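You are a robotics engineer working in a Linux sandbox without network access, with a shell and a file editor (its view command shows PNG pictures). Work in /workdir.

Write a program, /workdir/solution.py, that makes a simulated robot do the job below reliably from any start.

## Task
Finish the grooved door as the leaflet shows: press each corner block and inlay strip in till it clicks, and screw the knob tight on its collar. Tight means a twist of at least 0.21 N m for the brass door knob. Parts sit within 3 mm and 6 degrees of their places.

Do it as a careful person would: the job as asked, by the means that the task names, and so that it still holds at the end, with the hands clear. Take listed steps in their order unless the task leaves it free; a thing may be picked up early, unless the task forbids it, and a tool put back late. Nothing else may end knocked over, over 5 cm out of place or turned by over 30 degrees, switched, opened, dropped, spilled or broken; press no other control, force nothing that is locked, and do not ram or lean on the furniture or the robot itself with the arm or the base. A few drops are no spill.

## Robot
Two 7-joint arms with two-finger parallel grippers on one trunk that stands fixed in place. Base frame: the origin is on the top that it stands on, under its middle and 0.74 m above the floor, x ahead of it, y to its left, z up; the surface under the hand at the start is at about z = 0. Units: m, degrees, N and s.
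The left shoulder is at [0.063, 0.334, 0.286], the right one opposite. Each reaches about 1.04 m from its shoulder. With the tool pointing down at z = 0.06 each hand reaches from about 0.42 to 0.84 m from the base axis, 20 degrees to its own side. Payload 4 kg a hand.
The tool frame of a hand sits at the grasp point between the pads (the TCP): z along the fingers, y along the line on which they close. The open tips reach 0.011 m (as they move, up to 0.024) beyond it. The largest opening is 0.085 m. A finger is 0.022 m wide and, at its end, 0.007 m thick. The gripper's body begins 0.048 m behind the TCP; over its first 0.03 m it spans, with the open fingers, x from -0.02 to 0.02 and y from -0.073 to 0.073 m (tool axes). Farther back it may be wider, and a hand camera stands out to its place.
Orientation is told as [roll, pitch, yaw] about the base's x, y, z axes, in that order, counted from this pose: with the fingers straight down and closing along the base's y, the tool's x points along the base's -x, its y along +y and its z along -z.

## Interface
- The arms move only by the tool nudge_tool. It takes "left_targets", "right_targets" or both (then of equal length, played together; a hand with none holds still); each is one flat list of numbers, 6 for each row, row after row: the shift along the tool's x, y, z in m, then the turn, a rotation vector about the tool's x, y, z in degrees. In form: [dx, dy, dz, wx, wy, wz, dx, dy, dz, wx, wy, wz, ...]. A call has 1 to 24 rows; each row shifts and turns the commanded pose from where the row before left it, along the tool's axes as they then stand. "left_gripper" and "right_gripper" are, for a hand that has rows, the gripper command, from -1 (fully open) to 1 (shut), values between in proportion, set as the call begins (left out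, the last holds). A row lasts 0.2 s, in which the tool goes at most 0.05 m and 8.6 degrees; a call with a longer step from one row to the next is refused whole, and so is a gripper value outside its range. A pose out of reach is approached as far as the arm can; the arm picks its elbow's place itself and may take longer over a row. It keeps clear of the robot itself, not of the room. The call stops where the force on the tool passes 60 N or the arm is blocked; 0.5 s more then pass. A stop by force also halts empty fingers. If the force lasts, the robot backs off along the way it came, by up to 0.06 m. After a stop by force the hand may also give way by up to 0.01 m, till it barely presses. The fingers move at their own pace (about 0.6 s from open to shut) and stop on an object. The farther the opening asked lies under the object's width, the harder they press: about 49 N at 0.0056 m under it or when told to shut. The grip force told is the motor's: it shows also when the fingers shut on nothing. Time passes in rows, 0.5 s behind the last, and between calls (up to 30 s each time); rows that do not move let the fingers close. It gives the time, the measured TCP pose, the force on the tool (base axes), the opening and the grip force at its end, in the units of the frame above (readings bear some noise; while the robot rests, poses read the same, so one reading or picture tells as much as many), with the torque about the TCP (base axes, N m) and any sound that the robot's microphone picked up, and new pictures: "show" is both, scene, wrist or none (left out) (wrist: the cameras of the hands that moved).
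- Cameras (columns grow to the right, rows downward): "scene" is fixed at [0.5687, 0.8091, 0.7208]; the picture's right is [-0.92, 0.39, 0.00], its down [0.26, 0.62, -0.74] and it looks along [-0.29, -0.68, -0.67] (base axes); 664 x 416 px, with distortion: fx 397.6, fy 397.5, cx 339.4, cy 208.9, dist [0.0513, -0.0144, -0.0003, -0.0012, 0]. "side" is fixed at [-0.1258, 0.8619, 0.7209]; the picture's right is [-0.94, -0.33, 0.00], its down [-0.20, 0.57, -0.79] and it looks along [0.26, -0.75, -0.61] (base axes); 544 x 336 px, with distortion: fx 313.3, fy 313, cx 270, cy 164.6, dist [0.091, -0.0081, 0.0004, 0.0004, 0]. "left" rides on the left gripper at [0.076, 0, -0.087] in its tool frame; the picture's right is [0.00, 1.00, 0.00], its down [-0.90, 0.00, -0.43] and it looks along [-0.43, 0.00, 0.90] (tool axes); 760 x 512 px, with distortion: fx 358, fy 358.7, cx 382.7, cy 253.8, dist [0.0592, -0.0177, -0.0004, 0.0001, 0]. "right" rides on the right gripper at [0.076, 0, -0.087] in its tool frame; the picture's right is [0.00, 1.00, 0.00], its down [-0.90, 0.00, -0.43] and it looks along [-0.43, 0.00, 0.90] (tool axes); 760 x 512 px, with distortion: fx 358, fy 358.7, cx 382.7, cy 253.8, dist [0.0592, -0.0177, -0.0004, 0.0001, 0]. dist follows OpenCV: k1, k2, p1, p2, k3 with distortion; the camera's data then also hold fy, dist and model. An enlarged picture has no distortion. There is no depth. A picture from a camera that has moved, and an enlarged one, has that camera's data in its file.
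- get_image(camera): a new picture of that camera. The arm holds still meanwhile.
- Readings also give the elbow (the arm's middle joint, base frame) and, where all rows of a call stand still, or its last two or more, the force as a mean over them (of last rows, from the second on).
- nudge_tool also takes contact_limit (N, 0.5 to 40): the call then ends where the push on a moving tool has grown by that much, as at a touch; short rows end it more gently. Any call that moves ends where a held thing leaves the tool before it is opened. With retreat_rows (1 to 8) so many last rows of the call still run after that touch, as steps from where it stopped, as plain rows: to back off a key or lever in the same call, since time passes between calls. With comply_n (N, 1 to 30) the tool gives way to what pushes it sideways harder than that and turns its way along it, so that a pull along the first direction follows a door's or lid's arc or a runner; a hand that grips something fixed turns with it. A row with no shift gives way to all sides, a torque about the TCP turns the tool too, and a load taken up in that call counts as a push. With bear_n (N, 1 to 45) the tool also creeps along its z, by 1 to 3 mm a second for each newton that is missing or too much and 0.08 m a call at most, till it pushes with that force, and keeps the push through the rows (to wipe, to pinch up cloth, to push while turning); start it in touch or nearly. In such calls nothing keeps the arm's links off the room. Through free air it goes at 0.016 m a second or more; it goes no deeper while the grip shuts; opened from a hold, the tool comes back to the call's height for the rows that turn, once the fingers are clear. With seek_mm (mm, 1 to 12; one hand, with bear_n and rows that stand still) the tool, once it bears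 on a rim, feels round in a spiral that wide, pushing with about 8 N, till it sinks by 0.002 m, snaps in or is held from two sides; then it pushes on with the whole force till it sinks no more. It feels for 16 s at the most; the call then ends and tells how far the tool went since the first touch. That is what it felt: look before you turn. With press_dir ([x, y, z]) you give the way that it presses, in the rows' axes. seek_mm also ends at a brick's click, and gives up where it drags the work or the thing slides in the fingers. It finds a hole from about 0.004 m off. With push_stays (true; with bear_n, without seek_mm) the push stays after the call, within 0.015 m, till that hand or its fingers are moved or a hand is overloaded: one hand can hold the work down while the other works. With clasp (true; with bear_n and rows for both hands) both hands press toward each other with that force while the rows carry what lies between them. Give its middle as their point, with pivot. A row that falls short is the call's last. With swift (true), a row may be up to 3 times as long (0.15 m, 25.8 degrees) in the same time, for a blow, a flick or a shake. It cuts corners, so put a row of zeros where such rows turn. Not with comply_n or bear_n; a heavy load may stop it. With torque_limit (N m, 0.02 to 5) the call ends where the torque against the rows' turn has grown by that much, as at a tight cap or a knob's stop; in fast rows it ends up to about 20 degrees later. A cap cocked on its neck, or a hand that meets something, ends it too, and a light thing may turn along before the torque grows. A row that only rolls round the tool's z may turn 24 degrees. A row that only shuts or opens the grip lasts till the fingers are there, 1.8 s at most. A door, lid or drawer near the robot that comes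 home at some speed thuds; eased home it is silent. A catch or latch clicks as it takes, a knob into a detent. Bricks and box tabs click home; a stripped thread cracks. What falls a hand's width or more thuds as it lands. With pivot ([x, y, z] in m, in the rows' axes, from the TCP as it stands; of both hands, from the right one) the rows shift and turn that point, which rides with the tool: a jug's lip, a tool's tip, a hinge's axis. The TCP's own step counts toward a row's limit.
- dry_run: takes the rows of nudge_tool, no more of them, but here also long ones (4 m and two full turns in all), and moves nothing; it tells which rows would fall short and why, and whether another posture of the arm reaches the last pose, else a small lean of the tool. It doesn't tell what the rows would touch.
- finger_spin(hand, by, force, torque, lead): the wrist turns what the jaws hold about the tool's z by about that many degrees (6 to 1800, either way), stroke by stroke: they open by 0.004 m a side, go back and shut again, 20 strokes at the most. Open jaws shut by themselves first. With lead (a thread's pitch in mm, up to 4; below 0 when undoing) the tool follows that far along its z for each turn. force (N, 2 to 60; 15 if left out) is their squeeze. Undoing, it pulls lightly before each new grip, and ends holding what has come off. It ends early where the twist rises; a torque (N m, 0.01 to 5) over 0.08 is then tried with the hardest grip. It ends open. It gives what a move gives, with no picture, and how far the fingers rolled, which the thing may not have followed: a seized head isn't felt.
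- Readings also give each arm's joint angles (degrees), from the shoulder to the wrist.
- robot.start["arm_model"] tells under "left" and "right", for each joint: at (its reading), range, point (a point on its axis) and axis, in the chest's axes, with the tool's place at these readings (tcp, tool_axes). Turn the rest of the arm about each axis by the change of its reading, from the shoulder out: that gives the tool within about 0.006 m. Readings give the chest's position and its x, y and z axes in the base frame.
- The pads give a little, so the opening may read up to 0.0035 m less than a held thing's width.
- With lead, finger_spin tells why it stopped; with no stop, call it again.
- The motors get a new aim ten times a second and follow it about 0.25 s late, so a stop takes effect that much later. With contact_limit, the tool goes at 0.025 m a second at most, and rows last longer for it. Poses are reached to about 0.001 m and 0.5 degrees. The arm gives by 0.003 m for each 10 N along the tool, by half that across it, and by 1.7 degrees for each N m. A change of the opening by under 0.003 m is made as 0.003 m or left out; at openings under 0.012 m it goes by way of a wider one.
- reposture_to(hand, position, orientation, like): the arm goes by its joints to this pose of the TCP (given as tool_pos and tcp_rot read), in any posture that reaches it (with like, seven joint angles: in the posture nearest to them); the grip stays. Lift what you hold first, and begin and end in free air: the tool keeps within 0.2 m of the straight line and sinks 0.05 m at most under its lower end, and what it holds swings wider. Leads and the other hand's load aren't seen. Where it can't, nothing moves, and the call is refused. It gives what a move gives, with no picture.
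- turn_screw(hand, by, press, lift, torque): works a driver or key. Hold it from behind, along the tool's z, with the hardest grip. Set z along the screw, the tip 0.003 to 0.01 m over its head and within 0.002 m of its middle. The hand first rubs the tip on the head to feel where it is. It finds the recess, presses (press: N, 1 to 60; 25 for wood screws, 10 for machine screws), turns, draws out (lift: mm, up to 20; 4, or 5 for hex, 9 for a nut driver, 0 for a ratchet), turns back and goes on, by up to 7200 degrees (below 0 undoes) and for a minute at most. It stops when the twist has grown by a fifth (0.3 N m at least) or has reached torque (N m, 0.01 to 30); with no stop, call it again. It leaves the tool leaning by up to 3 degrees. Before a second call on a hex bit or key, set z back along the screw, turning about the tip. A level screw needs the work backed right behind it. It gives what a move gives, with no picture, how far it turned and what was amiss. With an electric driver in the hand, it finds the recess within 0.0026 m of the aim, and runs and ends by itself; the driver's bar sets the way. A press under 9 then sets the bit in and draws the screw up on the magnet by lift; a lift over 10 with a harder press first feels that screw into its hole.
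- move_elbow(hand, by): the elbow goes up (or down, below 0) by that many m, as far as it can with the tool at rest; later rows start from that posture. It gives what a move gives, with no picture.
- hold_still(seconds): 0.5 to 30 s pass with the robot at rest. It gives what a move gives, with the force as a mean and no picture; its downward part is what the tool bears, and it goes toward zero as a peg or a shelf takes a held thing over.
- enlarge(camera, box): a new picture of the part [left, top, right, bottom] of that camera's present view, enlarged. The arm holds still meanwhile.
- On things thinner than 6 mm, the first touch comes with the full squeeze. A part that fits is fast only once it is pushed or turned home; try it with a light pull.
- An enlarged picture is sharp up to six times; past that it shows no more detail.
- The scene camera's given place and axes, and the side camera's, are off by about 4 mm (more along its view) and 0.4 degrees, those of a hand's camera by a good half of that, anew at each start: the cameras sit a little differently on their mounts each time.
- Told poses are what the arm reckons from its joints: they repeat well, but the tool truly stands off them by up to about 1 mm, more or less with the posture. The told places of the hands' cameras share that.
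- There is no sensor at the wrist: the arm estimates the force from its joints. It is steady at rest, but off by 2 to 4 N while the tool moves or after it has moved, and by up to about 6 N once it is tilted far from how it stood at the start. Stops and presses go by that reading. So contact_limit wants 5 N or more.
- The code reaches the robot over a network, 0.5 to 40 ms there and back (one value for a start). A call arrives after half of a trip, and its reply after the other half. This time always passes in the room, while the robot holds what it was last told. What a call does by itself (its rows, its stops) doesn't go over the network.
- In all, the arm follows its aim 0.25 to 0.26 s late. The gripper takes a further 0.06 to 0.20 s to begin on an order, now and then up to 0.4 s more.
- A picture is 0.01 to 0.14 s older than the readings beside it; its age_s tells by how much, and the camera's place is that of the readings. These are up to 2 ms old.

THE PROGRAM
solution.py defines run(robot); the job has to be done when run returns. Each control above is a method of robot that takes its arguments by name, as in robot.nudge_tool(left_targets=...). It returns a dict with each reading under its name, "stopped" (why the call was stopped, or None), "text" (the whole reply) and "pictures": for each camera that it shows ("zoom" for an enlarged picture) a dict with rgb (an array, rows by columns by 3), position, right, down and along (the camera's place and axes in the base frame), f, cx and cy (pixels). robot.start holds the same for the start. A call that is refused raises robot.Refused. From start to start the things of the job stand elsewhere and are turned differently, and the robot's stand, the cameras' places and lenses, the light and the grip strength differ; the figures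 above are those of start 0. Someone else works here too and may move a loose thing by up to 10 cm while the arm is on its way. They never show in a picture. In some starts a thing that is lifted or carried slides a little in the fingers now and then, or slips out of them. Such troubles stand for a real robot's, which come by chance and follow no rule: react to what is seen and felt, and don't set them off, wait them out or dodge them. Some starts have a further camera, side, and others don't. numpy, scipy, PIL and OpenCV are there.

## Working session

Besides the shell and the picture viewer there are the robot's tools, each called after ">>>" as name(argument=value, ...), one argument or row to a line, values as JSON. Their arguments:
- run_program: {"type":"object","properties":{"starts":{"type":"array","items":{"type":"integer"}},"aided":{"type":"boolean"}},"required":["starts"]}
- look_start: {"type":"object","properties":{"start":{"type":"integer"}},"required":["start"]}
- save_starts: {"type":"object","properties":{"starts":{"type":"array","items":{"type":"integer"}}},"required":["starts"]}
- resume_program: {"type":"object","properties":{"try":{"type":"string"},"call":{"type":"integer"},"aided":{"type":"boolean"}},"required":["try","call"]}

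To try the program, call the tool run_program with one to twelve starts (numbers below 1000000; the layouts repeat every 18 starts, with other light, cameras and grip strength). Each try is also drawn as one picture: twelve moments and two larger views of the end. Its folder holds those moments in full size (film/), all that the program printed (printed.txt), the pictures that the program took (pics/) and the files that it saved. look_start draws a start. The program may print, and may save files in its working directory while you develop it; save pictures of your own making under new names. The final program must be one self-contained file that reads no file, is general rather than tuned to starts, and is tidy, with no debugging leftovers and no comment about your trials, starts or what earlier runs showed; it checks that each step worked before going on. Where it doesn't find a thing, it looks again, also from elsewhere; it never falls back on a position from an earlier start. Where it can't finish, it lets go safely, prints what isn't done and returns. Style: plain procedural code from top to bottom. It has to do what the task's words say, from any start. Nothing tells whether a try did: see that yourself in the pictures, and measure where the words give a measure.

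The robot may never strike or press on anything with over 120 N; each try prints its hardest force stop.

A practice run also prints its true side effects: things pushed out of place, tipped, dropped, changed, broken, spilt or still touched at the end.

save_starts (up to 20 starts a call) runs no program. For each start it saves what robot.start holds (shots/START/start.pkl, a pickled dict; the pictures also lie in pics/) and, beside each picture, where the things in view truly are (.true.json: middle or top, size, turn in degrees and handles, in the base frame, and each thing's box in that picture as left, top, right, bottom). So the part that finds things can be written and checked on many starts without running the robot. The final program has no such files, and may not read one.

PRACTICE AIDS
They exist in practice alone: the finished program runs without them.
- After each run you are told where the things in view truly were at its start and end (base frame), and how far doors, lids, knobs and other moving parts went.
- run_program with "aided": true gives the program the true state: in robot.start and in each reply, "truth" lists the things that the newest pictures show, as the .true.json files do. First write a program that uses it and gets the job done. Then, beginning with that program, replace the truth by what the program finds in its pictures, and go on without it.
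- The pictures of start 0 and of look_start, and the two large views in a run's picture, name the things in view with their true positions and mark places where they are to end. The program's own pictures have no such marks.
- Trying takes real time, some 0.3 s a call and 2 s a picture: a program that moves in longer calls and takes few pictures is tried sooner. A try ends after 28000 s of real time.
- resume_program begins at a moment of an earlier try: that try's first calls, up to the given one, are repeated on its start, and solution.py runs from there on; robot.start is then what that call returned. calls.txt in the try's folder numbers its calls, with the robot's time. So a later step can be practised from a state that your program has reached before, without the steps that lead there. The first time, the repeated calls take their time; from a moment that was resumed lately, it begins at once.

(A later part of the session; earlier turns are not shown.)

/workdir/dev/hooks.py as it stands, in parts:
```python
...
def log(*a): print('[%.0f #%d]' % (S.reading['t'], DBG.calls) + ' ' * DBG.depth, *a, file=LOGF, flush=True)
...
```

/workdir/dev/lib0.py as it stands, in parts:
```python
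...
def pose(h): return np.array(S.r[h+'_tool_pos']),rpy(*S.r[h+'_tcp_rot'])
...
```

View /workdir/runs/010_start42/film.png

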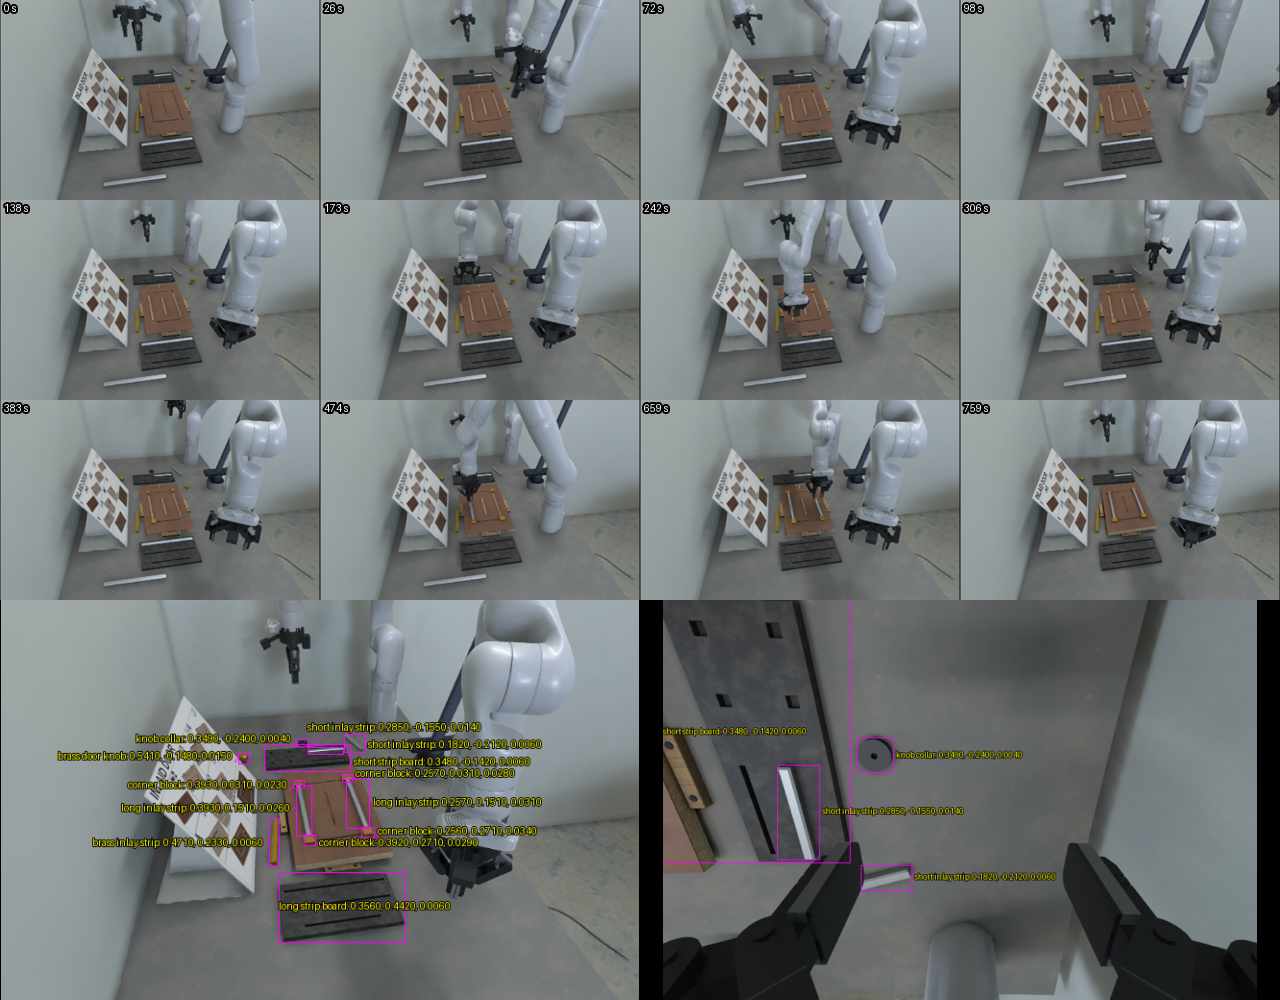

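```bash
cd /workdir; cat > dev/lg.sh <<'E'
#!/bin/bash
# lg.sh run from to : compact log between sim times
awk -v a=${2:-0} -v b=${3:-99999} '{t=substr($1,2)+0; if (t>=a && t<=b) print}' $1/log.txt | grep -v -e '< recognise' -e '> fetch' -e '> find' -e '< find' -e '> pick_up' -e '< pick_up' -e 'the force on the tool changed' -e '< press ->' -e '< insert' | sed -e 's/  */ /g' -e 's/; the commanded pose.*//' -e 's/merit=[0-9.]*//' -e 's/kind=//g' -e 's/pose=//g' | cut -c1-${W:-175}
E
chmod +x dev/lg.sh; dev/lg.sh runs/010_start42 440 760
```

```text
[446 #291] < examine -> True {long strip P([357.1 397.1 6.1]|[-0.2 -0.4 0.4]) } v84 
[446 #291] < plan_grasp -> {hand=left joints=[-35. 28. -30. 126. 26. 31. -15.] cost=1.7511 gap=0.0680 load={long strip grip=P([-21.2 -0. 32. ]|[180. 0. 0.])} opening=0.0260} 
[453 #297] < feel_towards -> 0.0011 P([377.9 397.4 37.6]|[179.8 -0.3 0.2]) F[0.5, 0.6, -0.4] w0.0256 
[455 #299] < close_on -> None P([378.1 397.4 37.5]|[179.7 -0.4 0.2]) F[1.0, 0.7, 1.0] w0.012 
[457 #302] < see_load -> P([357.2 397.2 64.4]|[0. 0.2 0.3]) grip change [-0.02 -0.23 -0.16 0.35 0.28 -0.01] share 0.86 n 49 v86 
[457 #302] < fetch -> {hand=left joints=[ 30. 30. 0. 114. -1. 36. 60.] cost=0.2004 gap=0.0731} 
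[457 #302] > insert
[460 #304] < see_load -> P([400.8 148.9 55.3]|[ 0. -1.1 -89.8]) grip change [ 0.19 0.04 -1.29 0.09 -1.28 0.02] share 0.87 n 49 v87 
[460 #304] < see_door -> P([330.6 149.8 -0.1]|[ 0. -0.1 0.1]) share 0.86 n 183 v87 
[460 #304] < aim -> P([398.7 128.5 44. ]|[179.7 1. -89.9]) to go [-0.55 2.09 43.76 0.04 -1.08 0.04] 
[463 #309] < see_load -> P([398.1 150.3 24.9]|[ 0.5 -0.7 -89.8]) grip change [ 0.24 0.03 -0.78 0.11 -0.86 0. ] share 0.88 n 49 v88 
[463 #309] < see_door -> P([330.5 150.4 -0.4]|[ 0. -0.2 0. ]) share 0.95 n 109 v88 
[463 #309] < aim -> P([398.5 128.6 44.4]|[179.8 1.9 -90.1]) to go [ 0.64 -0.49 13.33 -0.33 -0.78 0.16] 
[469 #314] < feel_towards -> 0.0035 P([398.9 128.7 47. ]|[179.8 1.9 -90. ]) F[0.5, -0.9, -0.2] w0.012 
[471 #316] > press_home
[476 #319] < feel_towards -> 0.0037 P([400.5 149.2 52.9]|[179.8 0.2 -59.8]) F[0.3, -0.1, 0.3] w0.0 
[477 #320] nudge {'bear_n': 25} P([400.6 149.1 52.5]|[180. 0.2 -59.8]) F[-5.4, 2.9, 25.8] w0.0 T [-0.05, 0.36, 0.12]
[479 #321] ! nudge_tool: ['heard: snap']
[479 #321] nudge {'bear_n': 35} P([400.3 149.4 51.8]|[180. 0.2 -59.8]) F[-7.6, 4.0, 35.2] w0.0 T [-0.02, 0.38, 0.14]
[483 #325] < see_door -> P([330.4 150.4 0. ]|[ 0. -0.1 0.1]) share 0.96 n 225 v89 
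[483 #325] < see_seat -> [ 0.05 0.03 0.29 0.35 -0.29 -0.11] share 0.62 n 65 v89 
[483 #325] > fit_part long strip P([-68. 0. 12.]|[ 0. 0. 90.])
[488 #327] < examine -> True {long strip P([496.5 536.5 6.1]|[-90.5 -0.3 -0.7]) } v90 
[488 #327] < plan_grasp -> {hand=left joints=[-25. 44. 0. 88. -1. 48. 26.] cost=6.1577 gap=0.0559 load={long strip grip=P([-42.4 8. 19.9]|[90. -0. 0.])} opening=0.0300} 
[497 #336] < feel_towards -> 0.0008 P([538.3 544.2 25.7]|[179.6 -0.2 -1.2]) F[1.0, -0.2, 0.7] w0.0296 
[499 #338] < close_on -> None P([538.1 544.3 25.6]|[179.6 -0.7 -1.2]) F[0.6, -0.7, -0.1] w0.016 
[501 #341] < see_load -> P([496. 536.8 64. ]|[-91.1 0.4 -0.9]) grip change [-0.59 -0.66 0.05 -0.78 0.08 1.06] share 0.62 n 92 v92 
[501 #341] > hand_over
[501 #341] < plan_handover -> {giving={hand=left joints=[ 87. 54. 0. 109. 56. 78. -75.] cost=0.4511 gap=0.0346} taking={hand=right joints=[55. 53. 0. 50. -8. 98. 69.] cost=0.6
[514 #346] < see_load -> P([316.9 98.3 106.3]|[-22.1 0.3 -56.7]) grip change [ 0.53 0.75 1.36 0.09 0.59 -0.27] share 0.82 n 69 v93 
[515 #348] < see_load -> P([317. 98.4 106.8]|[-22. 0.3 -56.7]) grip change [-0.04 -0.04 0.53 0.11 0.02 0.01] share 0.77 n 52 v94 
[516 #349] < feel_towards -> 0.0010 P([316. 122.1 135.9]|[-158. -0.1 123.3]) F[2.0, 0.3, 0.7] w0.0284 
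[518 #351] < close_on -> None P([316. 122.1 136. ]|[-158. -0.2 123.2]) F[1.4, 0.0, 0.5] w0.012 
[521 #353] < hand_over -> right 
[521 #354] < see_load -> P([317.3 98.4 106.5]|[-22.1 -0.3 -56.7]) grip change [ 0.24 0.36 0.05 -0.07 -0.61 -0.27] share 0.75 n 47 v95 
[521 #354] < fetch -> {hand=right joints=[68. 44. 0. 84. -0. 52. 23.] cost=0.1696 gap=0.0734} (cpu 1.5)
[521 #354] > insert
[521 #354] X insert TROUBLE no clear way for the left arm
[521 #354] X fit_part TROUBLE no clear way for the left arm
[521 #354] > back_off
[525 #356] > fit_part long strip P([-68. 0. 12.]|[ 0. 0. 90.])
[525 #357] < see_load -> P([317.4 98.4 106.5]|[-22. -0.3 -56.7]) grip change [0.01 0.01 0.07 0.06 0.01 0. ] share 0.75 n 47 v96 
[525 #357] < fetch -> {hand=right joints=[68. 44. 0. 84. -0. 52. 23.] cost=0.1693 gap=0.0734} 
[525 #357] > insert
[530 #358] < take_posture left [ 80.6993 5.1579 -3.3193 121.05 30.6715 57.7256 -70.573 ] -> None 
[532 #359] < take_posture left [ 66.2985 -42.0841 -5.4387 143. 14.243 27.1512 -72.5461] -> None 
[537 #360] < take_posture left [ 12.6975 -42.3116 -9.5235 127.9693 4.4577 44.2671 -8.5898] -> None 
[540 #361] < take_posture left [-40.9036 -42.5391 -13.6084 112.9385 -5.3277 61.383 55.3665] -> None 
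[544 #362] < take_posture left [-60.2376 7.186 0. 120.9242 0. 51.8898 0.2376] -> None 
[546 #364] < see_load -> P([264.4 150.4 54.7]|[ 0.4 2.7 -90. ]) grip change [-0.65 0.1 -2.09 0.11 2.43 0.05] share 0.85 n 49 v97 
[546 #364] < see_door -> P([331. 149.8 0.4]|[ 0.1 -0.1 -0.1]) share 0.89 n 97 v97 
[546 #364] < aim -> P([262.9 171.1 45. ]|[-180. 2. 90.]) to go [ 0.53 -1.44 43.38 0.31 -2.69 0.09] 
[549 #369] < see_load -> P([263.7 150. 26.3]|[ 0.5 0.6 -90.1]) grip change [-0.08 0.02 -0.46 0.09 0.41 -0.01] share 0.87 n 49 v98 
[549 #369] < see_door -> P([330.5 149.9 0.5]|[-0. -0. -0.2]) share 0.92 n 51 v98 
[549 #369] < aim -> P([262.5 171.4 45.4]|[-179.9 2.5 89.9]) to go [ 0.91 -0.96 14.03 0.43 -0.58 0.07] 
[555 #374] < feel_towards -> 0.0038 P([262.8 171.8 48.4]|[-179.6 2.3 90. ]) F[1.7, 0.9, 1.2] w0.012 
[557 #376] > press_home
[561 #379] < feel_towards -> 0.0041 P([263.9 149.2 53.3]|[180. 0.2 89.9]) F[-0.4, 1.9, 1.5] w0.0 
[563 #380] ! nudge_tool: ['heard: snap']
[563 #380] nudge {'bear_n': 25} P([264.2 149.6 51.8]|[-179.9 0.1 89.9]) F[-3.8, -6.3, 25.1] w0.0 T [-0.48, 0.0, 0.03]
[566 #384] < see_door -> P([330.8 150. 0.4]|[ 0.1 -0.1 -0.1]) share 0.93 n 99 v99 
[566 #384] < see_seat -> [-0.03 0.04 3.33 -0.15 0.22 0.04] share 0.94 n 53 v99 
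[570 #387] < feel_towards -> 0.0027 P([264. 224.7 51.9]|[180. 0.1 89.9]) F[1.4, -0.9, 5.3] w0.0 
[572 #388] nudge {'bear_n': 25} P([264. 224.7 51.8]|[-179.9 0.1 89.9]) F[-1.4, -9.2, 26.0] w0.0 T [-0.36, 0.36, -0.03]
[573 #389] nudge {'bear_n': 35} P([264.1 224.7 51.7]|[-179.9 0. 89.8]) F[-2.7, -13.1, 35.7] w0.0 T [-0.46, 0.43, -0.04]
[575 #390] nudge {'bear_n': 45} P([264.1 224.7 51.6]|[180. 0. 89.8]) F[-3.0, -17.2, 45.5] w0.0 T [-0.56, 0.46, -0.03]
[580 #395] < see_door -> P([330.6 150.1 0.4]|[ 0. -0.1 -0.2]) share 0.85 n 104 v100 
[580 #395] < see_seat -> [ 0.03 0.01 1.08 -0.11 0.34 0.06] share 0.77 n 75 v100 
[585 #398] < feel_towards -> 0.0029 P([264.1 74.7 52.1]|[179.9 0.1 90. ]) F[0.8, 0.8, 2.1] w0.0 
[586 #399] nudge {'bear_n': 25} P([264.2 74.7 51.9]|[-180. 0. 90.]) F[-2.0, -5.3, 24.5] w0.0 T [-0.29, 0.27, 0.02]
[588 #400] nudge {'bear_n': 35} P([264.2 74.7 51.8]|[-180. 0. 90.]) F[-3.3, -8.2, 34.8] w0.0 T [-0.35, 0.3, 0.05]
[589 #401] nudge {'bear_n': 45} P([264.2 74.7 51.7]|[-180. -0.1 90. ]) F[-4.7, -11.0, 45.3] w0.0 T [-0.43, 0.36, 0.04]
[594 #406] < see_door -> P([331.1 149.8 0.4]|[ 0.1 -0.2 -0.1]) share 0.91 n 120 v101 
[594 #406] < see_seat -> [ 0.08 0.02 1.19 -0.11 -0.41 0.01] share 0.82 n 45 v101 
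[594 #406] X press_home TROUBLE the long strip did not click in
[594 #406] X fit_part TROUBLE the long strip did not click in
[594 #406] > back_off
[595 #407] > fit_part long strip P([-68. 0. 12.]|[ 0. 0. 90.])
[595 #407] > survey
[607 #415] < take_posture right [ 24.3021 -18.2063 -30. 119.9022 -22.9427 82.8211 117.4303] -> None 
[633 #428] < survey -> None P([331.4 149.5 0. ]|[-0. -0. 0.2]) boards 2 knob[ 0.543 -0.149] brass strip[0.471 0.234] long strip[0.261 0.149] collar[ 0.352 -0.241] short strip[
[645 #430] < examine -> True {long strip P([263.1 148.9 12.1]|[-0.5 -0.4 90.2]) } v111 
[645 #430] < plan_grasp -> {hand=right joints=[68. 43. 0. 85. 0. 51. 22.] cost=2.2513 gap=0.0738 load={long strip grip=P([-21.2 0. 32. ]|[180. 0. 0.])} opening=0.0260} 
[663 #438] < feel_towards -> 0.0003 P([262.8 171.6 43.9]|[179.4 -0.1 90.1]) F[1.3, 0.9, 1.7] w0.026 
[664 #440] < close_on -> None P([262.3 171.7 45. ]|[179.5 -0.1 90.1]) F[0.3, 0.4, 1.6] w0.012 
[667 #442] ! nudge_tool: ['stopped in row 2 (right hand): the held thing left the tool
[667 #442] X pick_up TROUBLE the right hand was stopped: stopped in row 2 (right hand): the held thing left the tool
[667 #442] X fetch TROUBLE the right hand was stopped: stopped in row 2 (right hand): the held thing left the tool
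[667 #442] X fit_part TROUBLE the right hand was stopped: stopped in row 2 (right hand): the held thing left the tool
[667 #442] > back_off
[668 #443] > fit_part long strip P([-68. 0. 12.]|[ 0. 0. 90.])
[668 #443] > survey
[706 #458] < take_posture left [-31.5931 15.1817 0. 90.7045 -15.6103 73.6193 90.3043] -> None 
[706 #459] < survey -> None P([324.9 152.8 0. ]|[-0. -0. 0.1]) boards 2 knob[ 0.541 -0.149] collar[ 0.351 -0.239] brass strip[0.472 0.235] short strip[ 0.284 -0.155] long stri
[718 #461] < examine -> True {long strip P([392.8 152. 18.7]|[ 1.7 -0. 89.8]) } v120 
[718 #461] < plan_grasp -> {hand=left joints=[ 30. 29. 0. 113. -1. 40. 61.] cost=2.8368 gap=0.0828 load={long strip grip=P([-21.2 0. 35.5]|[180. 0. 180.])} opening=0.0260} 
[727 #468] < feel_towards -> 0.0005 P([393.5 130.2 54.4]|[178.2 0.6 -89.9]) F[-0.2, -0.3, -0.2] w0.0256 
[730 #470] X close_on TROUBLE the fingers did not close properly on the long strip
[730 #470] X pick_up TROUBLE the fingers did not close properly on the long strip
[730 #470] X fetch TROUBLE the fingers did not close properly on the long strip
[730 #470] X fit_part TROUBLE the fingers did not close properly on the long strip
[730 #470] > back_off
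[732 #472] > fit_part long strip P([-68. 0. 12.]|[ 0. 0. 90.])
[736 #474] < examine -> True {long strip P([402.9 150.6 33.2]|[-125.8 -0.4 90.5]) } v122 
[736 #474] < plan_grasp -> None (cpu 2.1)
[736 #474] X pick_up TROUBLE no way to grip the long strip
[736 #474] X fetch TROUBLE no way to grip the long strip
[736 #474] X fit_part TROUBLE no way to grip the long strip
[736 #474] > back_off
[740 #475] > fit_part long strip P([-68. 0. 12.]|[ 0. 0. 90.])
[740 #477] < examine -> True {long strip P([393.4 152.9 21.3]|[ 3.6 -1.2 90.2]) } v123 
[740 #477] < plan_grasp -> {hand=left joints=[ 30. 30. 0. 110. -1. 44. 61.] cost=2.4448 gap=0.0812 load={long strip grip=P([-21.2 0. 33.5]|[-180. 0. -180.])} opening=0.0260} 
[749 #485] < feel_towards -> 0.0007 P([394.7 130.3 53.6]|[177. 1.5 -89.5]) F[-0.2, 0.4, -0.1] w0.026 
[751 #487] < close_on -> None P([394.5 130.4 53.4]|[177. 1.5 -89.8]) F[-0.2, 0.3, 0.3] w0.012 
[752 #488] ! nudge_tool: ['stopped in row 4 (left hand): the held thing left the tool
[752 #488] X pick_up TROUBLE the left hand was stopped: stopped in row 4 (left hand): the held thing left the tool
[752 #488] X fetch TROUBLE the left hand was stopped: stopped in row 4 (left hand): the held thing left the tool
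[752 #488] X fit_part TROUBLE the left hand was stopped: stopped in row 4 (left hand): the held thing left the tool
[752 #488] > back_off
[759 #491] END seated 5 cpu 87
```

```bash
cd /workdir; dev/lg.sh runs/010_start37 292 545 | grep -v -e see_door -e close_on
```

```text
[292 #219] < see_load -> P([384.4 393.7 65.5]|[0.8 0.3 3.6]) grip change [3.09 0.25 1.43 0.46 0.29 0.13] share 0.66 n 47 v62 
[292 #219] < fetch -> {hand=left joints=[ 31. 30. 0. 114. -1. 36. 59.] cost=0.2280 gap=0.0720} 
[292 #219] > insert
[296 #221] < see_load -> P([397.1 152.2 56.2]|[ 0. -0.4 -89.6]) grip change [-3.87 0.09 -0.45 0.16 -0.35 -0.04] share 0.74 n 47 v63 
[296 #221] < aim -> P([397.7 118.7 42.8]|[179.5 -0.1 -90.1]) to go [ 1.07 -0.6 44.05 -0.07 -0.43 0.39] 
[298 #225] < see_load -> P([397.3 151.9 26.8]|[ -0. 0.4 -89.9]) grip change [-1.08 0.04 0.19 0.15 0.41 -0.02] share 0.89 n 47 v64 
[298 #225] < aim -> P([398.1 118.1 43.1]|[179.3 -0.4 -89.9]) to go [ 0.43 -0.75 13.88 -0.08 0.35 -0.07] 
[301 #230] < see_load -> P([398.2 151.3 26.9]|[ 0.1 -0.3 -89.9]) grip change [ 0.23 0.02 -0.28 0.08 -0.63 0.01] share 0.84 n 47 v65 
[301 #230] < aim -> P([398.1 118.2 42.9]|[179.2 0.2 -89.9]) to go [ 0.06 0.13 14.63 -0.19 -0.36 -0.12] 
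[306 #235] < feel_towards -> 0.0033 P([398.5 117.7 45.3]|[179.7 0. -89.9]) F[-1.1, 1.2, -0.3] w0.0122 
[309 #237] > press_home
[314 #240] < feel_towards -> 0.0046 P([396.2 148.4 53.7]|[-179.9 0.1 -59.9]) F[-1.0, 0.6, -0.1] w0.0 
[315 #241] ! nudge_tool: ['heard: snap']
[315 #241] nudge {'bear_n': 25} P([395.9 148.5 52.4]|[-179.8 0. -59.9]) F[-5.8, 3.7, 24.0] w0.0 T [-0.04, -0.21, 0.13]
[318 #245] < see_seat -> [-0.14 -0.08 0.12 0.35 0.9 0.12] share 0.50 n 69 v66 
[318 #245] > fit_part long strip P([-68. 0. 12.]|[ 0. 0. 90.])
[323 #247] < examine -> True {long strip P([377.8 438.6 6.3]|[ 0.4 -0.2 3.6]) } v67 
[323 #247] < plan_grasp -> {hand=left joints=[-29. 29. -15. 119. 14. 33. 0.] cost=2.1637 gap=0.0620 load={long strip grip=P([-31.8 0. 32. ]|[180. 0. 0.])} opening=0.0260} 
[333 #256] < feel_towards -> 0.0004 P([408.6 439.3 37.8]|[-179.2 0.5 3.6]) F[0.7, -0.2, -0.8] w0.0262 
[337 #261] < see_load -> P([376.9 437.5 65.3]|[ 1.1 -0.3 3.6]) grip change [ 0.35 -0.05 1.21 0.27 -0.49 0.05] share 0.79 n 47 v69 
[337 #261] < fetch -> {hand=left joints=[ 23. 25. -30. 131. 25. 31. 17.] cost=0.6147 gap=0.0719} 
[337 #261] > insert
[340 #263] < see_load -> P([259.1 149.9 55. ]|[ 0.4 -0. -89.9]) grip change [-0.02 0.06 0.46 0.26 0.29 0.02] share 0.76 n 47 v70 
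[340 #263] < aim -> P([262.5 119.1 42.4]|[179. 0.5 -89.7]) to go [-0.79 -3.55 42.5 -0.66 -0.02 -0.24] 
[343 #268] < see_load -> P([262.1 151.1 27.6]|[ -0.2 0.4 -90. ]) grip change [-0.12 0.06 0.59 0.08 0.44 -0.02] share 0.82 n 47 v71 
[343 #268] < aim -> P([262.5 119.3 42. ]|[179. 0.1 -89.7]) to go [-0.13 -0.4 15. 0.04 0.41 -0.27] 
[349 #273] < feel_towards -> 0.0035 P([262.7 119.1 44.7]|[179.3 0.3 -89.8]) F[0.1, 1.0, 0.6] w0.0122 
[350 #275] > press_home
[355 #278] < feel_towards -> 0.0043 P([259.7 148.5 53.5]|[-179.8 0. -89.8]) F[-0.8, -0.6, 0.3] w0.0 
[357 #279] ! nudge_tool: ['heard: snap']
[357 #279] nudge {'bear_n': 25} P([259.2 148.3 52.1]|[-179.5 0. -89.8]) F[-4.6, 2.3, 26.7] w0.0 T [0.14, -0.07, 0.16]
[360 #283] < see_seat -> [ 0.02 0.02 3.26 -0.21 -0.14 0.02] share 0.85 n 57 v72 
[365 #286] < feel_towards -> 0.0032 P([257. 228. 54.4]|[179.8 14.8 -59.9]) F[-1.1, -0.1, -0.1] w0.0 
[366 #287] nudge {'bear_n': 25} P([257. 228. 54.]|[179.9 14.8 -59.9]) F[-4.7, 1.0, 24.0] w0.0 T [-0.02, -0.21, 0.18]
[368 #288] nudge {'bear_n': 35} P([257. 228. 53.9]|[180. 14.8 -59.9]) F[-5.4, 1.6, 35.9] w0.0 T [-0.01, -0.22, 0.17]
[369 #289] nudge {'bear_n': 45} P([257.1 227.8 53.8]|[-179.9 14.7 -59.8]) F[-6.0, 2.0, 45.0] w0.0 T [-0.06, -0.27, 0.19]
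[374 #294] < see_seat -> [ 0.01 0.01 0.22 0.34 -0.02 0.02] share 0.61 n 48 v73 
[374 #294] > fit_part short strip P([ 0. -120. 12.]|[0. 0. 0.])
[382 #297] < examine -> True {short strip P([ 281.4 -102.3 6. ]|[-0.4 -0.2 2.9]) } v74 
[382 #297] < plan_grasp -> {hand=right joints=[ 23. 28. -30. 127. 27. 31. 109.] cost=1.4012 gap=0.0676 load={short strip grip=P([ 0. 0. 32.]|[-180. 0. -180.])} opening=0.0260}
[389 #303] < feel_towards -> 0.0007 P([ 281.4 -100.5 39.8]|[-179.3 -0.6 -177.3]) F[-1.2, -2.4, 0.7] w0.0255 
[393 #308] < see_load -> P([ 281.1 -100.9 63.4]|[-1.1 -0.2 2.6]) grip change [-0.14 0.21 -1.39 -0.43 -0.73 -0.33] share 0.91 n 87 v76 
[393 #308] < fetch -> {hand=right joints=[ 53. 34. 0. 103. -1. 42. 129.] cost=0.1316 gap=0.0752} 
[393 #308] > insert
[395 #310] < see_load -> P([329. 29.6 56.6]|[ 0. -0.1 -0. ]) grip change [-0.03 -0.04 0.11 -0.12 0.08 -0.02] share 0.86 n 87 v77 
[395 #311] < aim -> P([329.6 30.6 45.4]|[179.4 -0.6 179.9]) to go [-1.17 0.96 44.6 -0.11 -0.01 0.11] 
[398 #316] < see_load -> P([330. 30.5 25.6]|[-0.1 -0.4 -0.1]) grip change [ 0.09 -0.05 -0.18 -0.1 -0.22 -0.04] share 0.91 n 86 v79 
[398 #317] < aim -> P([329.7 30.4 45.4]|[179.3 -0.7 180. ]) to go [-0.14 -0.02 13.76 -0.17 0.17 0.05] 
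[403 #322] < feel_towards -> 0.0024 P([329.8 30.5 47. ]|[179.2 -0.6 180. ]) F[0.1, -2.5, 6.4] w0.0122 
[406 #324] > press_home
[411 #327] < feel_towards -> 0.0040 P([328.1 29.8 53.2]|[179.8 -0.1 179.9]) F[-1.3, -2.4, 1.5] w0.0 
[413 #328] ! nudge_tool: ['heard: snap']
[413 #328] nudge {'bear_n': 25} P([327.9 29.4 51.8]|[179.8 0. 179.9]) F[-4.9, -7.7, 24.5] w0.0 T [0.1, -0.09, 0.08]
[416 #332] < see_seat -> [ 0.17 -0.13 3.78 0.37 -1.69 0.02] share 0.81 n 100 v81 
[420 #335] < feel_towards -> 0.0030 P([366.3 29.1 52.1]|[-179.9 -0.2 179.9]) F[-2.3, -3.2, 4.5] w0.0 
[421 #336] nudge {'bear_n': 25} P([366.3 29.2 51.8]|[-180. 0.1 -179.8]) F[-5.6, -8.2, 24.8] w0.0 T [0.44, 0.0, 0.13]
[423 #337] nudge {'bear_n': 35} P([366.2 29.2 51.8]|[ 179.9 0.1 -179.8]) F[-7.3, -10.9, 34.9] w0.0 T [0.41, 0.08, 0.15]
[424 #338] nudge {'bear_n': 45} P([366.2 29.2 51.7]|[ 179.9 0.1 -179.8]) F[-9.2, -13.5, 45.0] w0.0 T [0.37, 0.16, 0.15]
[429 #343] < see_seat -> [ 0.07 -0.05 0.14 0.2 -0.18 0.03] share 0.82 n 82 v82 
[429 #343] > fit_part short strip P([ 0. 120. 12.]|[0. 0. 0.])
[432 #345] < examine -> True {short strip P([ 395.3 -289.5 6. ]|[90.1 -0. 14.7]) } v83 
[432 #345] < plan_grasp -> {hand=right joints=[ 27. 26. 30. 133. -29. 27. 42.] cost=6.2264 gap=0.0558 load={short strip grip=P([43.5 -8. 19.9]|[-90. 0. 0.])} opening=0.0300} 
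[442 #354] < feel_towards -> 0.0011 P([ 354.4 -307.3 26.6]|[-179.5 1. 14.5]) F[-0.1, -2.5, -0.1] w0.0304 
[446 #359] < see_load -> P([ 394.9 -288.4 63.7]|[90.3 0.5 14.2]) grip change [ 0.59 -0.76 -0.05 -0.06 -0.33 0.2 ] share 0.67 n 92 v85 
[446 #359] > hand_over
[446 #359] < plan_handover -> {giving={hand=right joints=[ 90. 33. 0. 131. 110. 40. -69.] cost=0.4791 gap=0.0344} taking={hand=left joints=[ 1. 28. 0. 118. -24. 72. 70.] cost=
[458 #364] < see_load -> P([235.1 153.8 108.1]|[ 42.1 0.4 125.7]) grip change [-0.79 -0.06 0.87 0.09 0.72 0.57] share 0.78 n 61 v86 
[459 #366] < see_load -> P([234.5 154. 107.8]|[ 42.2 0.5 126. ]) grip change [ 0.56 0.11 -0.48 0.11 0.26 0.07] share 0.82 n 61 v87 
[461 #367] < feel_towards -> 0.0008 P([239.7 184.1 131.6]|[137.8 -0.6 -53.7]) F[1.1, -1.3, 0.9] w0.0285 
[465 #371] < hand_over -> left 
[465 #372] < see_load -> P([235. 153.7 107.9]|[ 42.4 0.2 126.2]) grip change [-0.66 -0.03 0.39 0.18 -0.09 0.35] share 0.75 n 68 v88 
[465 #372] < fetch -> {hand=left joints=[-12. 25. -30. 131. 24. 30. 143.] cost=0.8026 gap=0.0738} (cpu 1.2)
[465 #372] > insert
[475 #375] < see_load -> P([328.3 268.7 58.2]|[ 0.1 -2. -0.1]) grip change [ 0.43 0.03 0.84 0.3 -1.76 -0.11] share 0.83 n 68 v89 
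[475 #375] < aim -> P([352.6 271.2 42.8]|[-179.7 -2.1 -179.8]) to go [-3.19 2.85 46.64 -0.14 1.98 -0.28] 
[477 #378] < see_load -> P([329.8 271. 25.8]|[0.5 1.7 0.4]) grip change [-0.54 0.07 -0.49 0.18 1.96 0.06] share 0.86 n 68 v90 
[477 #378] < aim -> P([352.3 271. 43.9]|[-179.5 -0.1 -179.8]) to go [-0.23 0.06 12.99 0.26 -1.79 0.14] 
[480 #383] < see_load -> P([330.7 271.4 26.2]|[ 0.7 -0.1 -0. ]) grip change [-0.03 0.04 0.08 0.18 0.11 0. ] share 0.86 n 68 v91 
[480 #383] < aim -> P([352.3 271.4 43.8]|[-179.3 0. -179.8]) to go [ 0.09 0.29 14.1 0.48 -0.01 -0.34] 
[483 #385] < feel_towards -> 0.0032 P([351.8 271.4 46.2]|[-179.4 -0.2 -179.7]) F[-1.6, 0.4, -0.5] w0.0122 
[484 #387] > press_home
[488 #390] < feel_towards -> 0.0042 P([328. 268.4 53.4]|[ 179.8 0.1 -179.7]) F[-1.0, -0.1, 0.1] w0.0 
[490 #391] ! nudge_tool: ['heard: snap']
[490 #391] nudge {'bear_n': 25} P([328.1 268.7 52.1]|[ 179.5 0.2 -179.6]) F[-4.0, 0.7, 27.1] w0.0 T [0.07, 0.07, 0.03]
[493 #395] < see_seat -> [-0.08 -0.12 0.28 -0.23 -0.12 0.12] share 0.81 n 102 v92 
[493 #395] > fit_part brass strip P([ 0. 0. 12.]|[ 0. 0. 90.])
[498 #397] < examine -> True {brass strip P([247.3 606. 6.1]|[-89.9 -0.2 94.4]) } v93 
[498 #397] < plan_grasp -> {hand=left joints=[-84. 32. -45. 133. 46. 32. 88.] cost=6.1752 gap=0.0557 load={brass strip grip=P([-52.5 -8. 19.9]|[ 90. 0. -180.])} opening=0.0300
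[506 #403] < feel_towards -> 0.0004 P([244.2 553.3 26.7]|[-179.9 0. -85.4]) F[0.1, 1.1, -0.5] w0.0304 
[510 #408] < see_load -> P([247.1 607.1 64.3]|[-89.9 -0.4 94.8]) grip change [ 0.88 -0.31 -0.03 0.03 -0.23 -0.91] share 0.79 n 91 v95 
[510 #408] > hand_over
[510 #408] < plan_handover -> {giving={hand=left joints=[ 11. 21. 0. 127. -54. 34. 29.] cost=0.3731 gap=0.0656} taking={hand=right joints=[ 18. 39. 0. 130. -96. 60. -102.] cos
[522 #414] < see_load -> P([338.5 115.5 115.9]|[ -62. 0.8 -174.8]) grip change [-0.4 0.09 -1.91 -0.31 1.51 0.1 ] share 0.64 n 86 v96 
[523 #416] < see_load -> P([337.9 116.5 115.8]|[ -61.9 0.8 -174.8]) grip change [ 0.56 -0.46 -1.04 0.05 -0.02 -0.06] share 0.72 n 78 v97 
[525 #417] < feel_towards -> 0.0008 P([330. 86.8 130.2]|[ 118.5 0.9 -174.7]) F[-1.0, -0.7, 2.0] w0.0277 
[529 #421] < hand_over -> right 
[529 #422] < see_load -> P([338.2 115.5 115.4]|[ -62.1 0.4 -173.9]) grip change [-0.2 0.7 0.83 -0.24 -0.98 -0.01] share 0.66 n 71 v98 
[529 #422] < fetch -> {hand=right joints=[ 69. 43. 15. 86. -13. 51. -140.] cost=0.4422 gap=0.0727} (cpu 1.3)
[529 #422] > insert
[536 #425] < see_load -> P([328.1 149.7 58.6]|[ 0.1 0.7 -89.9]) grip change [-0.07 0.04 0.74 0.12 0.5 0.01] share 0.86 n 71 v99 
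[536 #425] X aim TROUBLE the door was not made out
[536 #425] X insert TROUBLE the door was not made out
[536 #425] X fit_part TROUBLE the door was not made out
[536 #425] > back_off
[538 #426] > fit_part brass strip P([ 0. 0. 12.]|[ 0. 0. 90.])
[538 #427] < see_load -> P([327.5 149.9 59. ]|[ -0.1 0.9 -89.9]) grip change [-0.04 0.02 0.16 0.04 0.14 -0.01] share 0.85 n 71 v100 
[538 #427] < fetch -> {hand=right joints=[ 69. 44. 15. 85. -13. 52. -140.] cost=0.1657 gap=0.0721} 
[538 #427] > insert
[539 #429] < see_load -> P([328.1 149.2 56.4]|[ 0.1 -0.5 -90. ]) grip change [ 0.15 0.02 0.04 0.14 -0.34 0.02] share 0.81 n 71 v101 
[539 #429] X aim TROUBLE the door was not made out
[539 #429] X insert TROUBLE the door was not made out
[539 #429] X fit_part TROUBLE the door was not made out
[539 #429] > back_off
[541 #430] > fit_part brass strip P([ 0. 0. 12.]|[ 0. 0. 90.])
[541 #431] < see_load -> P([328.2 149.3 56.8]|[ 0.1 -0. -90. ]) grip change [-0.11 -0.02 0.12 -0.09 0.29 -0.03] share 0.82 n 71 v102 
[541 #431] < fetch -> {hand=right joints=[ 69. 44. 15. 85. -13. 52. -140.] cost=0.1661 gap=0.0719} 
[541 #431] > insert
[543 #433] < see_load -> P([328.3 148.8 56.6]|[ 0.1 -0.3 -89.9]) grip change [ 0.09 -0.03 -0.28 -0.08 -0.28 0.02] share 0.84 n 71 v103 
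[543 #433] X aim TROUBLE the door was not made out
[543 #433] X insert TROUBLE the door was not made out
[543 #433] X fit_part TROUBLE the door was not made out
[543 #433] > back_off
[545 #434] > fit_part brass strip P([ 0. 0. 12.]|[ 0. 0. 90.])
[545 #435] < see_load -> P([328.2 148.4 56.2]|[ 0.1 -0.2 -89.8]) grip change [-0.09 0.03 0.11 0.1 0.23 0. ] share 0.87 n 71 v104 
[545 #435] < fetch -> {hand=right joints=[ 69. 44. 15. 85. -13. 52. -140.] cost=0.1665 gap=0.0721} 
[545 #435] > insert
```

```bash
cd /workdir; dev/lg.sh runs/010_start39 0 545 | grep  -e TROUBLE -e posture -e see_seat -e plan_ -e fit_part -e examine -e survey | cut -c1-170; dev/lg.sh runs/010_start42 0 440 | grep  -e TROUBLE -e posture -e see_seat -e plan_ -e fit_part -e examine -e survey -e '!' | cut -c1-170
```

```text
[0 #2] > survey
[25 #12] < take_posture left [-46.418 7.9938 21.15 111.3536 -7.55 68.1026 73.118 ] -> None 
[29 #13] < take_posture left [-60.2361 7.1876 0. 120.9071 0. 51.9053 0.2361] -> None 
[69 #29] < take_posture right [ 10.5007 37.4601 43.7384 74.8826 -25.2554 79.0721 37.6059] -> None 
[72 #30] < take_posture right [-32.0383 -0.0954 15.8781 131.7035 -21.0547 64.8862 56.8196] -> None 
[74 #31] < take_posture right [-70.9535 -15.0039 0. 126.1396 -5.0772 67.1798 71.2774] -> None 
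[95 #42] < survey -> None P([280.4 0.6 0. ]|[0. 0. 0.4]) boards 2 knob[ 0.508 -0.317] brass strip[0.318 0.449] block[0.444 0.037] long strip[0.262 0.299] block[ 0.346 -0.
[95 #42] > fit_part block P([ 68. -120. 12.]|[0. 0. 0.])
[117 #45] < examine -> True {block P([443.3 36.6 0. ]|[-0.1 -0.1 38.3]) } v25 (cpu 1.2)
[117 #45] < plan_grasp -> {hand=left joints=[ 37. 39. 0. 97. 0. 44. 104.] cost=1.6729 gap=0.0296 load={block grip=P([-0. 0. 31.6]|[180. 0. 180.])} opening=0.0380} 
[151 #81] < see_seat -> [ 0.09 -0.03 0.07 0.15 0.15 0.04] share 0.98 n 114 v33 
[151 #81] > fit_part block P([ -68. -120. 12.]|[0. 0. 0.])
[160 #85] < examine -> True {block P([ 346.3 -387.5 0.1]|[-0.1 -0. 48.9]) } v34 
[160 #85] < plan_grasp -> {hand=right joints=[-35. 26. -30. 132. 29. 27. 30.] cost=2.3447 gap=0.0616 load={block grip=P([-0. 0. 31.6]|[180. 0. 0.])} opening=0.0380} 
[193 #121] < see_seat -> [-0.04 0.07 -0.01 -0.24 -0.02 0.09] share 0.97 n 114 v42 
[193 #121] > fit_part block P([ 68. 120. 12.]|[0. 0. 0.])
[198 #123] < examine -> True {block P([ 468.4 -396.9 0.1]|[-0. 0.1 4.9]) } v43 
[198 #123] < plan_grasp -> {hand=right joints=[ -9. 33. 0. 111. 0. 36. 14.] cost=1.5624 gap=0.0617 load={block grip=P([-0. 0. 31.6]|[180. 0. 0.])} opening=0.0380} 
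[232 #160] < see_seat -> [ 0.03 -0.05 -0.01 0.1 0.36 -0.09] share 0.97 n 114 v51 
[232 #160] > fit_part block P([-68. 120. 12.]|[0. 0. 0.])
[236 #162] < examine -> True {block P([ 290. -417.8 0. ]|[ 0. 0.1 41.8]) } v52 
[236 #162] < plan_grasp -> {hand=right joints=[-29. 28. 0. 126. -7. 41. -13.] cost=2.6784 gap=0.0614 load={block grip=P([ 2.6 -0. 34.3]|[165. -0. -90.])} opening=0.0380} 
[274 #199] < see_seat -> [ 0.01 0.05 0.03 -0.06 0.19 0.01] share 0.98 n 114 v60 
[274 #199] > fit_part long strip P([68. 0. 12.]|[ 0. 0. 90.])
[277 #201] < examine -> True {long strip P([130.3 224.7 6.2]|[90.4 -0. 1.5]) } v61 
[277 #201] < plan_grasp -> {hand=right joints=[ 103. 47. 0. 82. 18. 54. -112.] cost=8.6720 gap=0.0088 load={long strip grip=P([92.2 -8. 47.2]|[-90. -15. 0.])} opening=0.0
[289 #212] < plan_handover -> {giving={hand=right joints=[ 27. 47. 0. 114. -106. 55. -119.] cost=0.4965 gap=0.0547} taking={hand=left joints=[ -3. 19. 0. 117. -32. 59. 41
[295 #214] < take_posture right [ 69.6405 -1.8745 -1.0973 108.7012 -39.5229 53.9999 -102.6872] -> None 
[295 #214] X take_posture TROUBLE reposture_to was refused: it found no way there; nothing moved
[295 #214] X hand_over TROUBLE reposture_to was refused: it found no way there; nothing moved
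[295 #214] X fetch TROUBLE reposture_to was refused: it found no way there; nothing moved
[295 #214] X fit_part TROUBLE reposture_to was refused: it found no way there; nothing moved
[297 #215] > fit_part long strip P([68. 0. 12.]|[ 0. 0. 90.])
[297 #216] < plan_handover -> {giving={hand=right joints=[ 30. 43. 0. 112. -108. 43. -131.] cost=0.2742 gap=0.0525} taking={hand=left joints=[ -7. 31. 0. 103. -31. 72. 51
[340 #249] < see_seat -> [ 0.07 -0.07 3.15 0.25 -0.47 -0.03] share 0.96 n 57 v70 
[353 #260] < see_seat -> [-0.04 0.02 0.12 0.27 0.27 0.1 ] share 0.64 n 56 v71 
[353 #260] > fit_part long strip P([-68. 0. 12.]|[ 0. 0. 90.])
[356 #262] < examine -> True {long strip P([264. 299.2 5.8]|[0.1 0.1 0.7]) } v72 
[356 #262] < plan_grasp -> {hand=right joints=[ 69. 62. 0. 45. -0. 73. -69.] cost=2.7025 gap=0.0677 load={long strip grip=P([-31.8 -0. 32. ]|[180. 0. 0.])} opening=0.0260
[412 #299] < see_seat -> [ 0.04 0.03 0.53 -0.22 -0.24 -0.1 ] share 0.88 n 53 v77 
[412 #299] > fit_part short strip P([ 0. -120. 12.]|[0. 0. 0.])
[419 #302] < examine -> True {short strip P([ 572.5 -220.4 5.9]|[89.5 0.1 11.5]) } v78 
[419 #302] < plan_grasp -> None 
[419 #302] X pick_up TROUBLE no way to grip the short strip
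[419 #302] X fetch TROUBLE no way to grip the short strip
[419 #302] X fit_part TROUBLE no way to grip the short strip
[421 #303] > fit_part short strip P([ 0. -120. 12.]|[0. 0. 0.])
[425 #305] < examine -> True {short strip P([ 214.1 -485.8 6.1]|[-90.5 0. 172.9]) } v79 
[425 #305] < plan_grasp -> {hand=right joints=[ -7. 26. 45. 140. -43. 28. -98.] cost=7.0054 gap=0.0557 load={short strip grip=P([43.5 8. 19.9]|[90. -0. 0.])} opening=0.03
[437 #317] < plan_handover -> {giving={hand=right joints=[ 0. 17. 0. 127. -47. 50. 42.] cost=0.5411 gap=0.0974} taking={hand=left joints=[ 25. 29. 0. 122. -99. 46. -124.]
[485 #356] < see_seat -> [-0.14 0.05 4. 0.25 1.56 -0.07] share 0.82 n 100 v89 
[498 #367] < see_seat -> [-0.18 -0.08 2.88 0.4 1.46 -0.27] share 0.70 n 92 v90 
[512 #378] < see_seat -> [-0.1 -0.02 -0.03 0.14 -0.05 -0.06] share 0.76 n 82 v91 
[512 #378] > fit_part short strip P([ 0. 120. 12.]|[0. 0. 0.])
[523 #382] < examine -> True {short strip P([ 573.1 -220.1 6.2]|[88.6 0.1 11.4]) } v92 
[523 #382] < plan_grasp -> None 
[523 #382] X pick_up TROUBLE no way to grip the short strip
[523 #382] X fetch TROUBLE no way to grip the short strip
[523 #382] X fit_part TROUBLE no way to grip the short strip
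[525 #383] > fit_part short strip P([ 0. 120. 12.]|[0. 0. 0.])
[526 #385] < examine -> True {short strip P([ 573. -220. 6.1]|[90.4 -0. 11.4]) } v93 
[526 #385] < plan_grasp -> None 
[526 #385] X pick_up TROUBLE no way to grip the short strip
[526 #385] X fetch TROUBLE no way to grip the short strip
[526 #385] X fit_part TROUBLE no way to grip the short strip
[528 #386] > fit_part short strip P([ 0. 120. 12.]|[0. 0. 0.])
[529 #388] < examine -> True {short strip P([ 572.9 -220. 6.1]|[90.4 -0.1 11.4]) } v94 
[529 #388] < plan_grasp -> None 
[529 #388] X pick_up TROUBLE no way to grip the short strip
[529 #388] X fetch TROUBLE no way to grip the short strip
[529 #388] X fit_part TROUBLE no way to grip the short strip
[531 #389] > fit_part short strip P([ 0. 120. 12.]|[0. 0. 0.])
[532 #391] < examine -> True {short strip P([ 573.1 -220.1 6.1]|[90.5 -0. 11.4]) } v95 
[532 #391] < plan_grasp -> None 
[532 #391] X pick_up TROUBLE no way to grip the short strip
[532 #391] X fetch TROUBLE no way to grip the short strip
[532 #391] X fit_part TROUBLE no way to grip the short strip
[534 #392] > fit_part short strip P([ 0. 120. 12.]|[0. 0. 0.])
[535 #394] < examine -> True {short strip P([ 573.1 -219.7 6.1]|[90.9 -0.4 11.5]) } v96 
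[535 #394] < plan_grasp -> None 
[535 #394] X pick_up TROUBLE no way to grip the short strip
[535 #394] X fetch TROUBLE no way to grip the short strip
[535 #394] X fit_part TROUBLE no way to grip the short strip
[537 #395] > fit_part short strip P([ 0. 120. 12.]|[0. 0. 0.])
[538 #397] < examine -> True {short strip P([ 573.1 -220. 6. ]|[90.4 -0. 11.4]) } v97 
[538 #397] < plan_grasp -> None 
[538 #397] X pick_up TROUBLE no way to grip the short strip
[538 #397] X fetch TROUBLE no way to grip the short strip
[538 #397] X fit_part TROUBLE no way to grip the short strip
[0 #2] > survey
[98 #41] < survey -> None P([330.1 150.7 0. ]|[-0. -0. 0.1]) boards 2 knob[ 0.541 -0.147] long strip[0.498 0.545] brass strip[0.471 0.233] block[ 0.599 -0.199] block[ 0.1
[98 #41] > fit_part block P([ 68. -120. 12.]|[0. 0. 0.])
[117 #44] < examine -> True {block P([162.9 -4.9 0. ]|[ 0. -0.1 54.7]) } v24 
[117 #44] < plan_grasp -> {hand=left joints=[ 95. 30. 30. 123. -27. 33. -10.] cost=2.0849 gap=0.0231 load={block grip=P([-0. 0. 31.6]|[180. 0. -90.])} opening=0.0380} 
[132 #56] ! nudge_tool: ['stopped in row 5 (left hand): the held thing left the tool
[132 #56] X insert TROUBLE the left hand was stopped: stopped in row 5 (left hand): the held thing left the tool
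[132 #56] X fit_part TROUBLE the left hand was stopped: stopped in row 5 (left hand): the held thing left the tool
[133 #57] > fit_part block P([ 68. -120. 12.]|[0. 0. 0.])
[140 #60] < examine -> True {block P([ 598.6 -199.6 0.1]|[-0. 0.2 30.7]) } v27 
[140 #60] < plan_grasp -> {hand=right joints=[14. 46. 0. 81. 0. 53. 17.] cost=1.7427 gap=0.0617 load={block grip=P([ 0. -0. 31.6]|[180. 0. 0.])} opening=0.0380} 
[170 #92] ! nudge_tool: ['heard: snap']
[173 #97] < see_seat -> [-0.03 0.06 0.06 -0.17 -0.06 0.02] share 0.96 n 114 v35 
[173 #97] > fit_part block P([ -68. -120. 12.]|[0. 0. 0.])
[176 #99] < examine -> True {block P([108.6 -79.9 0.1]|[-0.1 -0.1 54.5]) } v36 (cpu 1.0)
[176 #99] < plan_grasp -> {hand=left joints=[ 75. 40. 0. 97. -11. 55. -31.] cost=3.8736 gap=0.0203 load={block grip=P([ 2.6 0. 34.3]|[165. -0. -90.])} opening=0.0380} 
[215 #131] ! nudge_tool: ['heard: snap']
[218 #136] < see_seat -> [ 0.04 0.02 -0. 0.1 0.29 -0.03] share 0.93 n 119 v44 
[218 #136] > fit_part block P([ 68. 120. 12.]|[0. 0. 0.])
[222 #138] < examine -> True {block P([ 80.3 -217.5 -0. ]|[ 0. -0. 64.7]) } v45 
[222 #138] < plan_grasp -> {hand=left joints=[ 92. 39. 15. 102. -34. 32. -118.] cost=3.3200 gap=0.0292 load={block grip=P([ 2.6 0. 34.3]|[180. 15. 0.])} opening=0.0380} 
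[259 #170] ! nudge_tool: ['heard: snap']
[263 #175] < see_seat -> [-0.08 0.14 -0.22 -0.11 0.12 0.12] share 0.97 n 119 v53 
[263 #175] > fit_part block P([-68. 120. 12.]|[0. 0. 0.])
[263 #175] > survey
[295 #193] < survey -> None P([329.7 149.7 0. ]|[-0. -0. -0.]) boards 2 knob[ 0.542 -0.15 ] block[ 0.124 -0.059] long strip[0.495 0.547] brass strip[0.469 0.232] long str
[306 #195] < examine -> True {block P([124.8 -59. 16.1]|[179.8 -0.2 57.2]) } v61 
[306 #195] < plan_grasp -> {hand=left joints=[ 66. 49. 0. 86. -16. 71. -24.] cost=16.2793 gap=0.0339 load={block grip=P([-5. -0. 16.5]|[-30. 0. -90.])} opening=0.0380} 
[334 #216] < examine -> True {block P([164.8 -11. 16.1]|[-179.7 -0.2 60.1])} v64 
[334 #216] < plan_grasp -> {hand=left joints=[ 58. 47. 0. 92. -15. 69. -20.] cost=15.7031 gap=0.0328 load={block grip=P([-5. -0. 16.5]|[-30. 0. -90.])} opening=0.0380} 
[345 #226] ! nudge_tool: ['stopped in row 2 (left hand): the held thing left the tool
[345 #226] X pick_up TROUBLE the left hand was stopped: stopped in row 2 (left hand): the held thing left the tool
[345 #226] X fetch TROUBLE the left hand was stopped: stopped in row 2 (left hand): the held thing left the tool
[345 #226] X fit_part TROUBLE the left hand was stopped: stopped in row 2 (left hand): the held thing left the tool
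[347 #227] > fit_part block P([-68. 120. 12.]|[0. 0. 0.])
[347 #227] > survey
[358 #232] < take_posture left [ -5.9058 7.7048 0. 100.2557 12.1025 81.3493 -129.5928] -> None 
[383 #247] < take_posture right [-19.0293 -31.1176 0. 124.4342 -3.6335 83.2333 46.546 ] -> None 
[383 #248] < survey -> None P([332.1 149.5 0. ]|[-0. -0. 0.]) boards 2 knob[ 0.542 -0.15 ] long strip[0.358 0.398] brass strip[0.472 0.233] collar[ 0.352 -0.24 ] block[ 0
[398 #250] < examine -> True {block P([168.8 -7.8 0.1]|[ 0.1 -0. 19.8]) } v75 
[398 #250] < plan_grasp -> {hand=right joints=[ 93. 29. 30. 126. -27. 32. -23.] cost=2.4475 gap=0.0241 load={block grip=P([ 0. 0. 31.6]|[180. 0. 0.])} opening=0.0380} 
[435 #283] ! nudge_tool: ['heard: snap']
[438 #288] < see_seat -> [ 0.04 0.02 0.13 0.06 0.06 -0.03] share 0.98 n 114 v83 
[438 #288] > fit_part long strip P([68. 0. 12.]|[ 0. 0. 90.])
```

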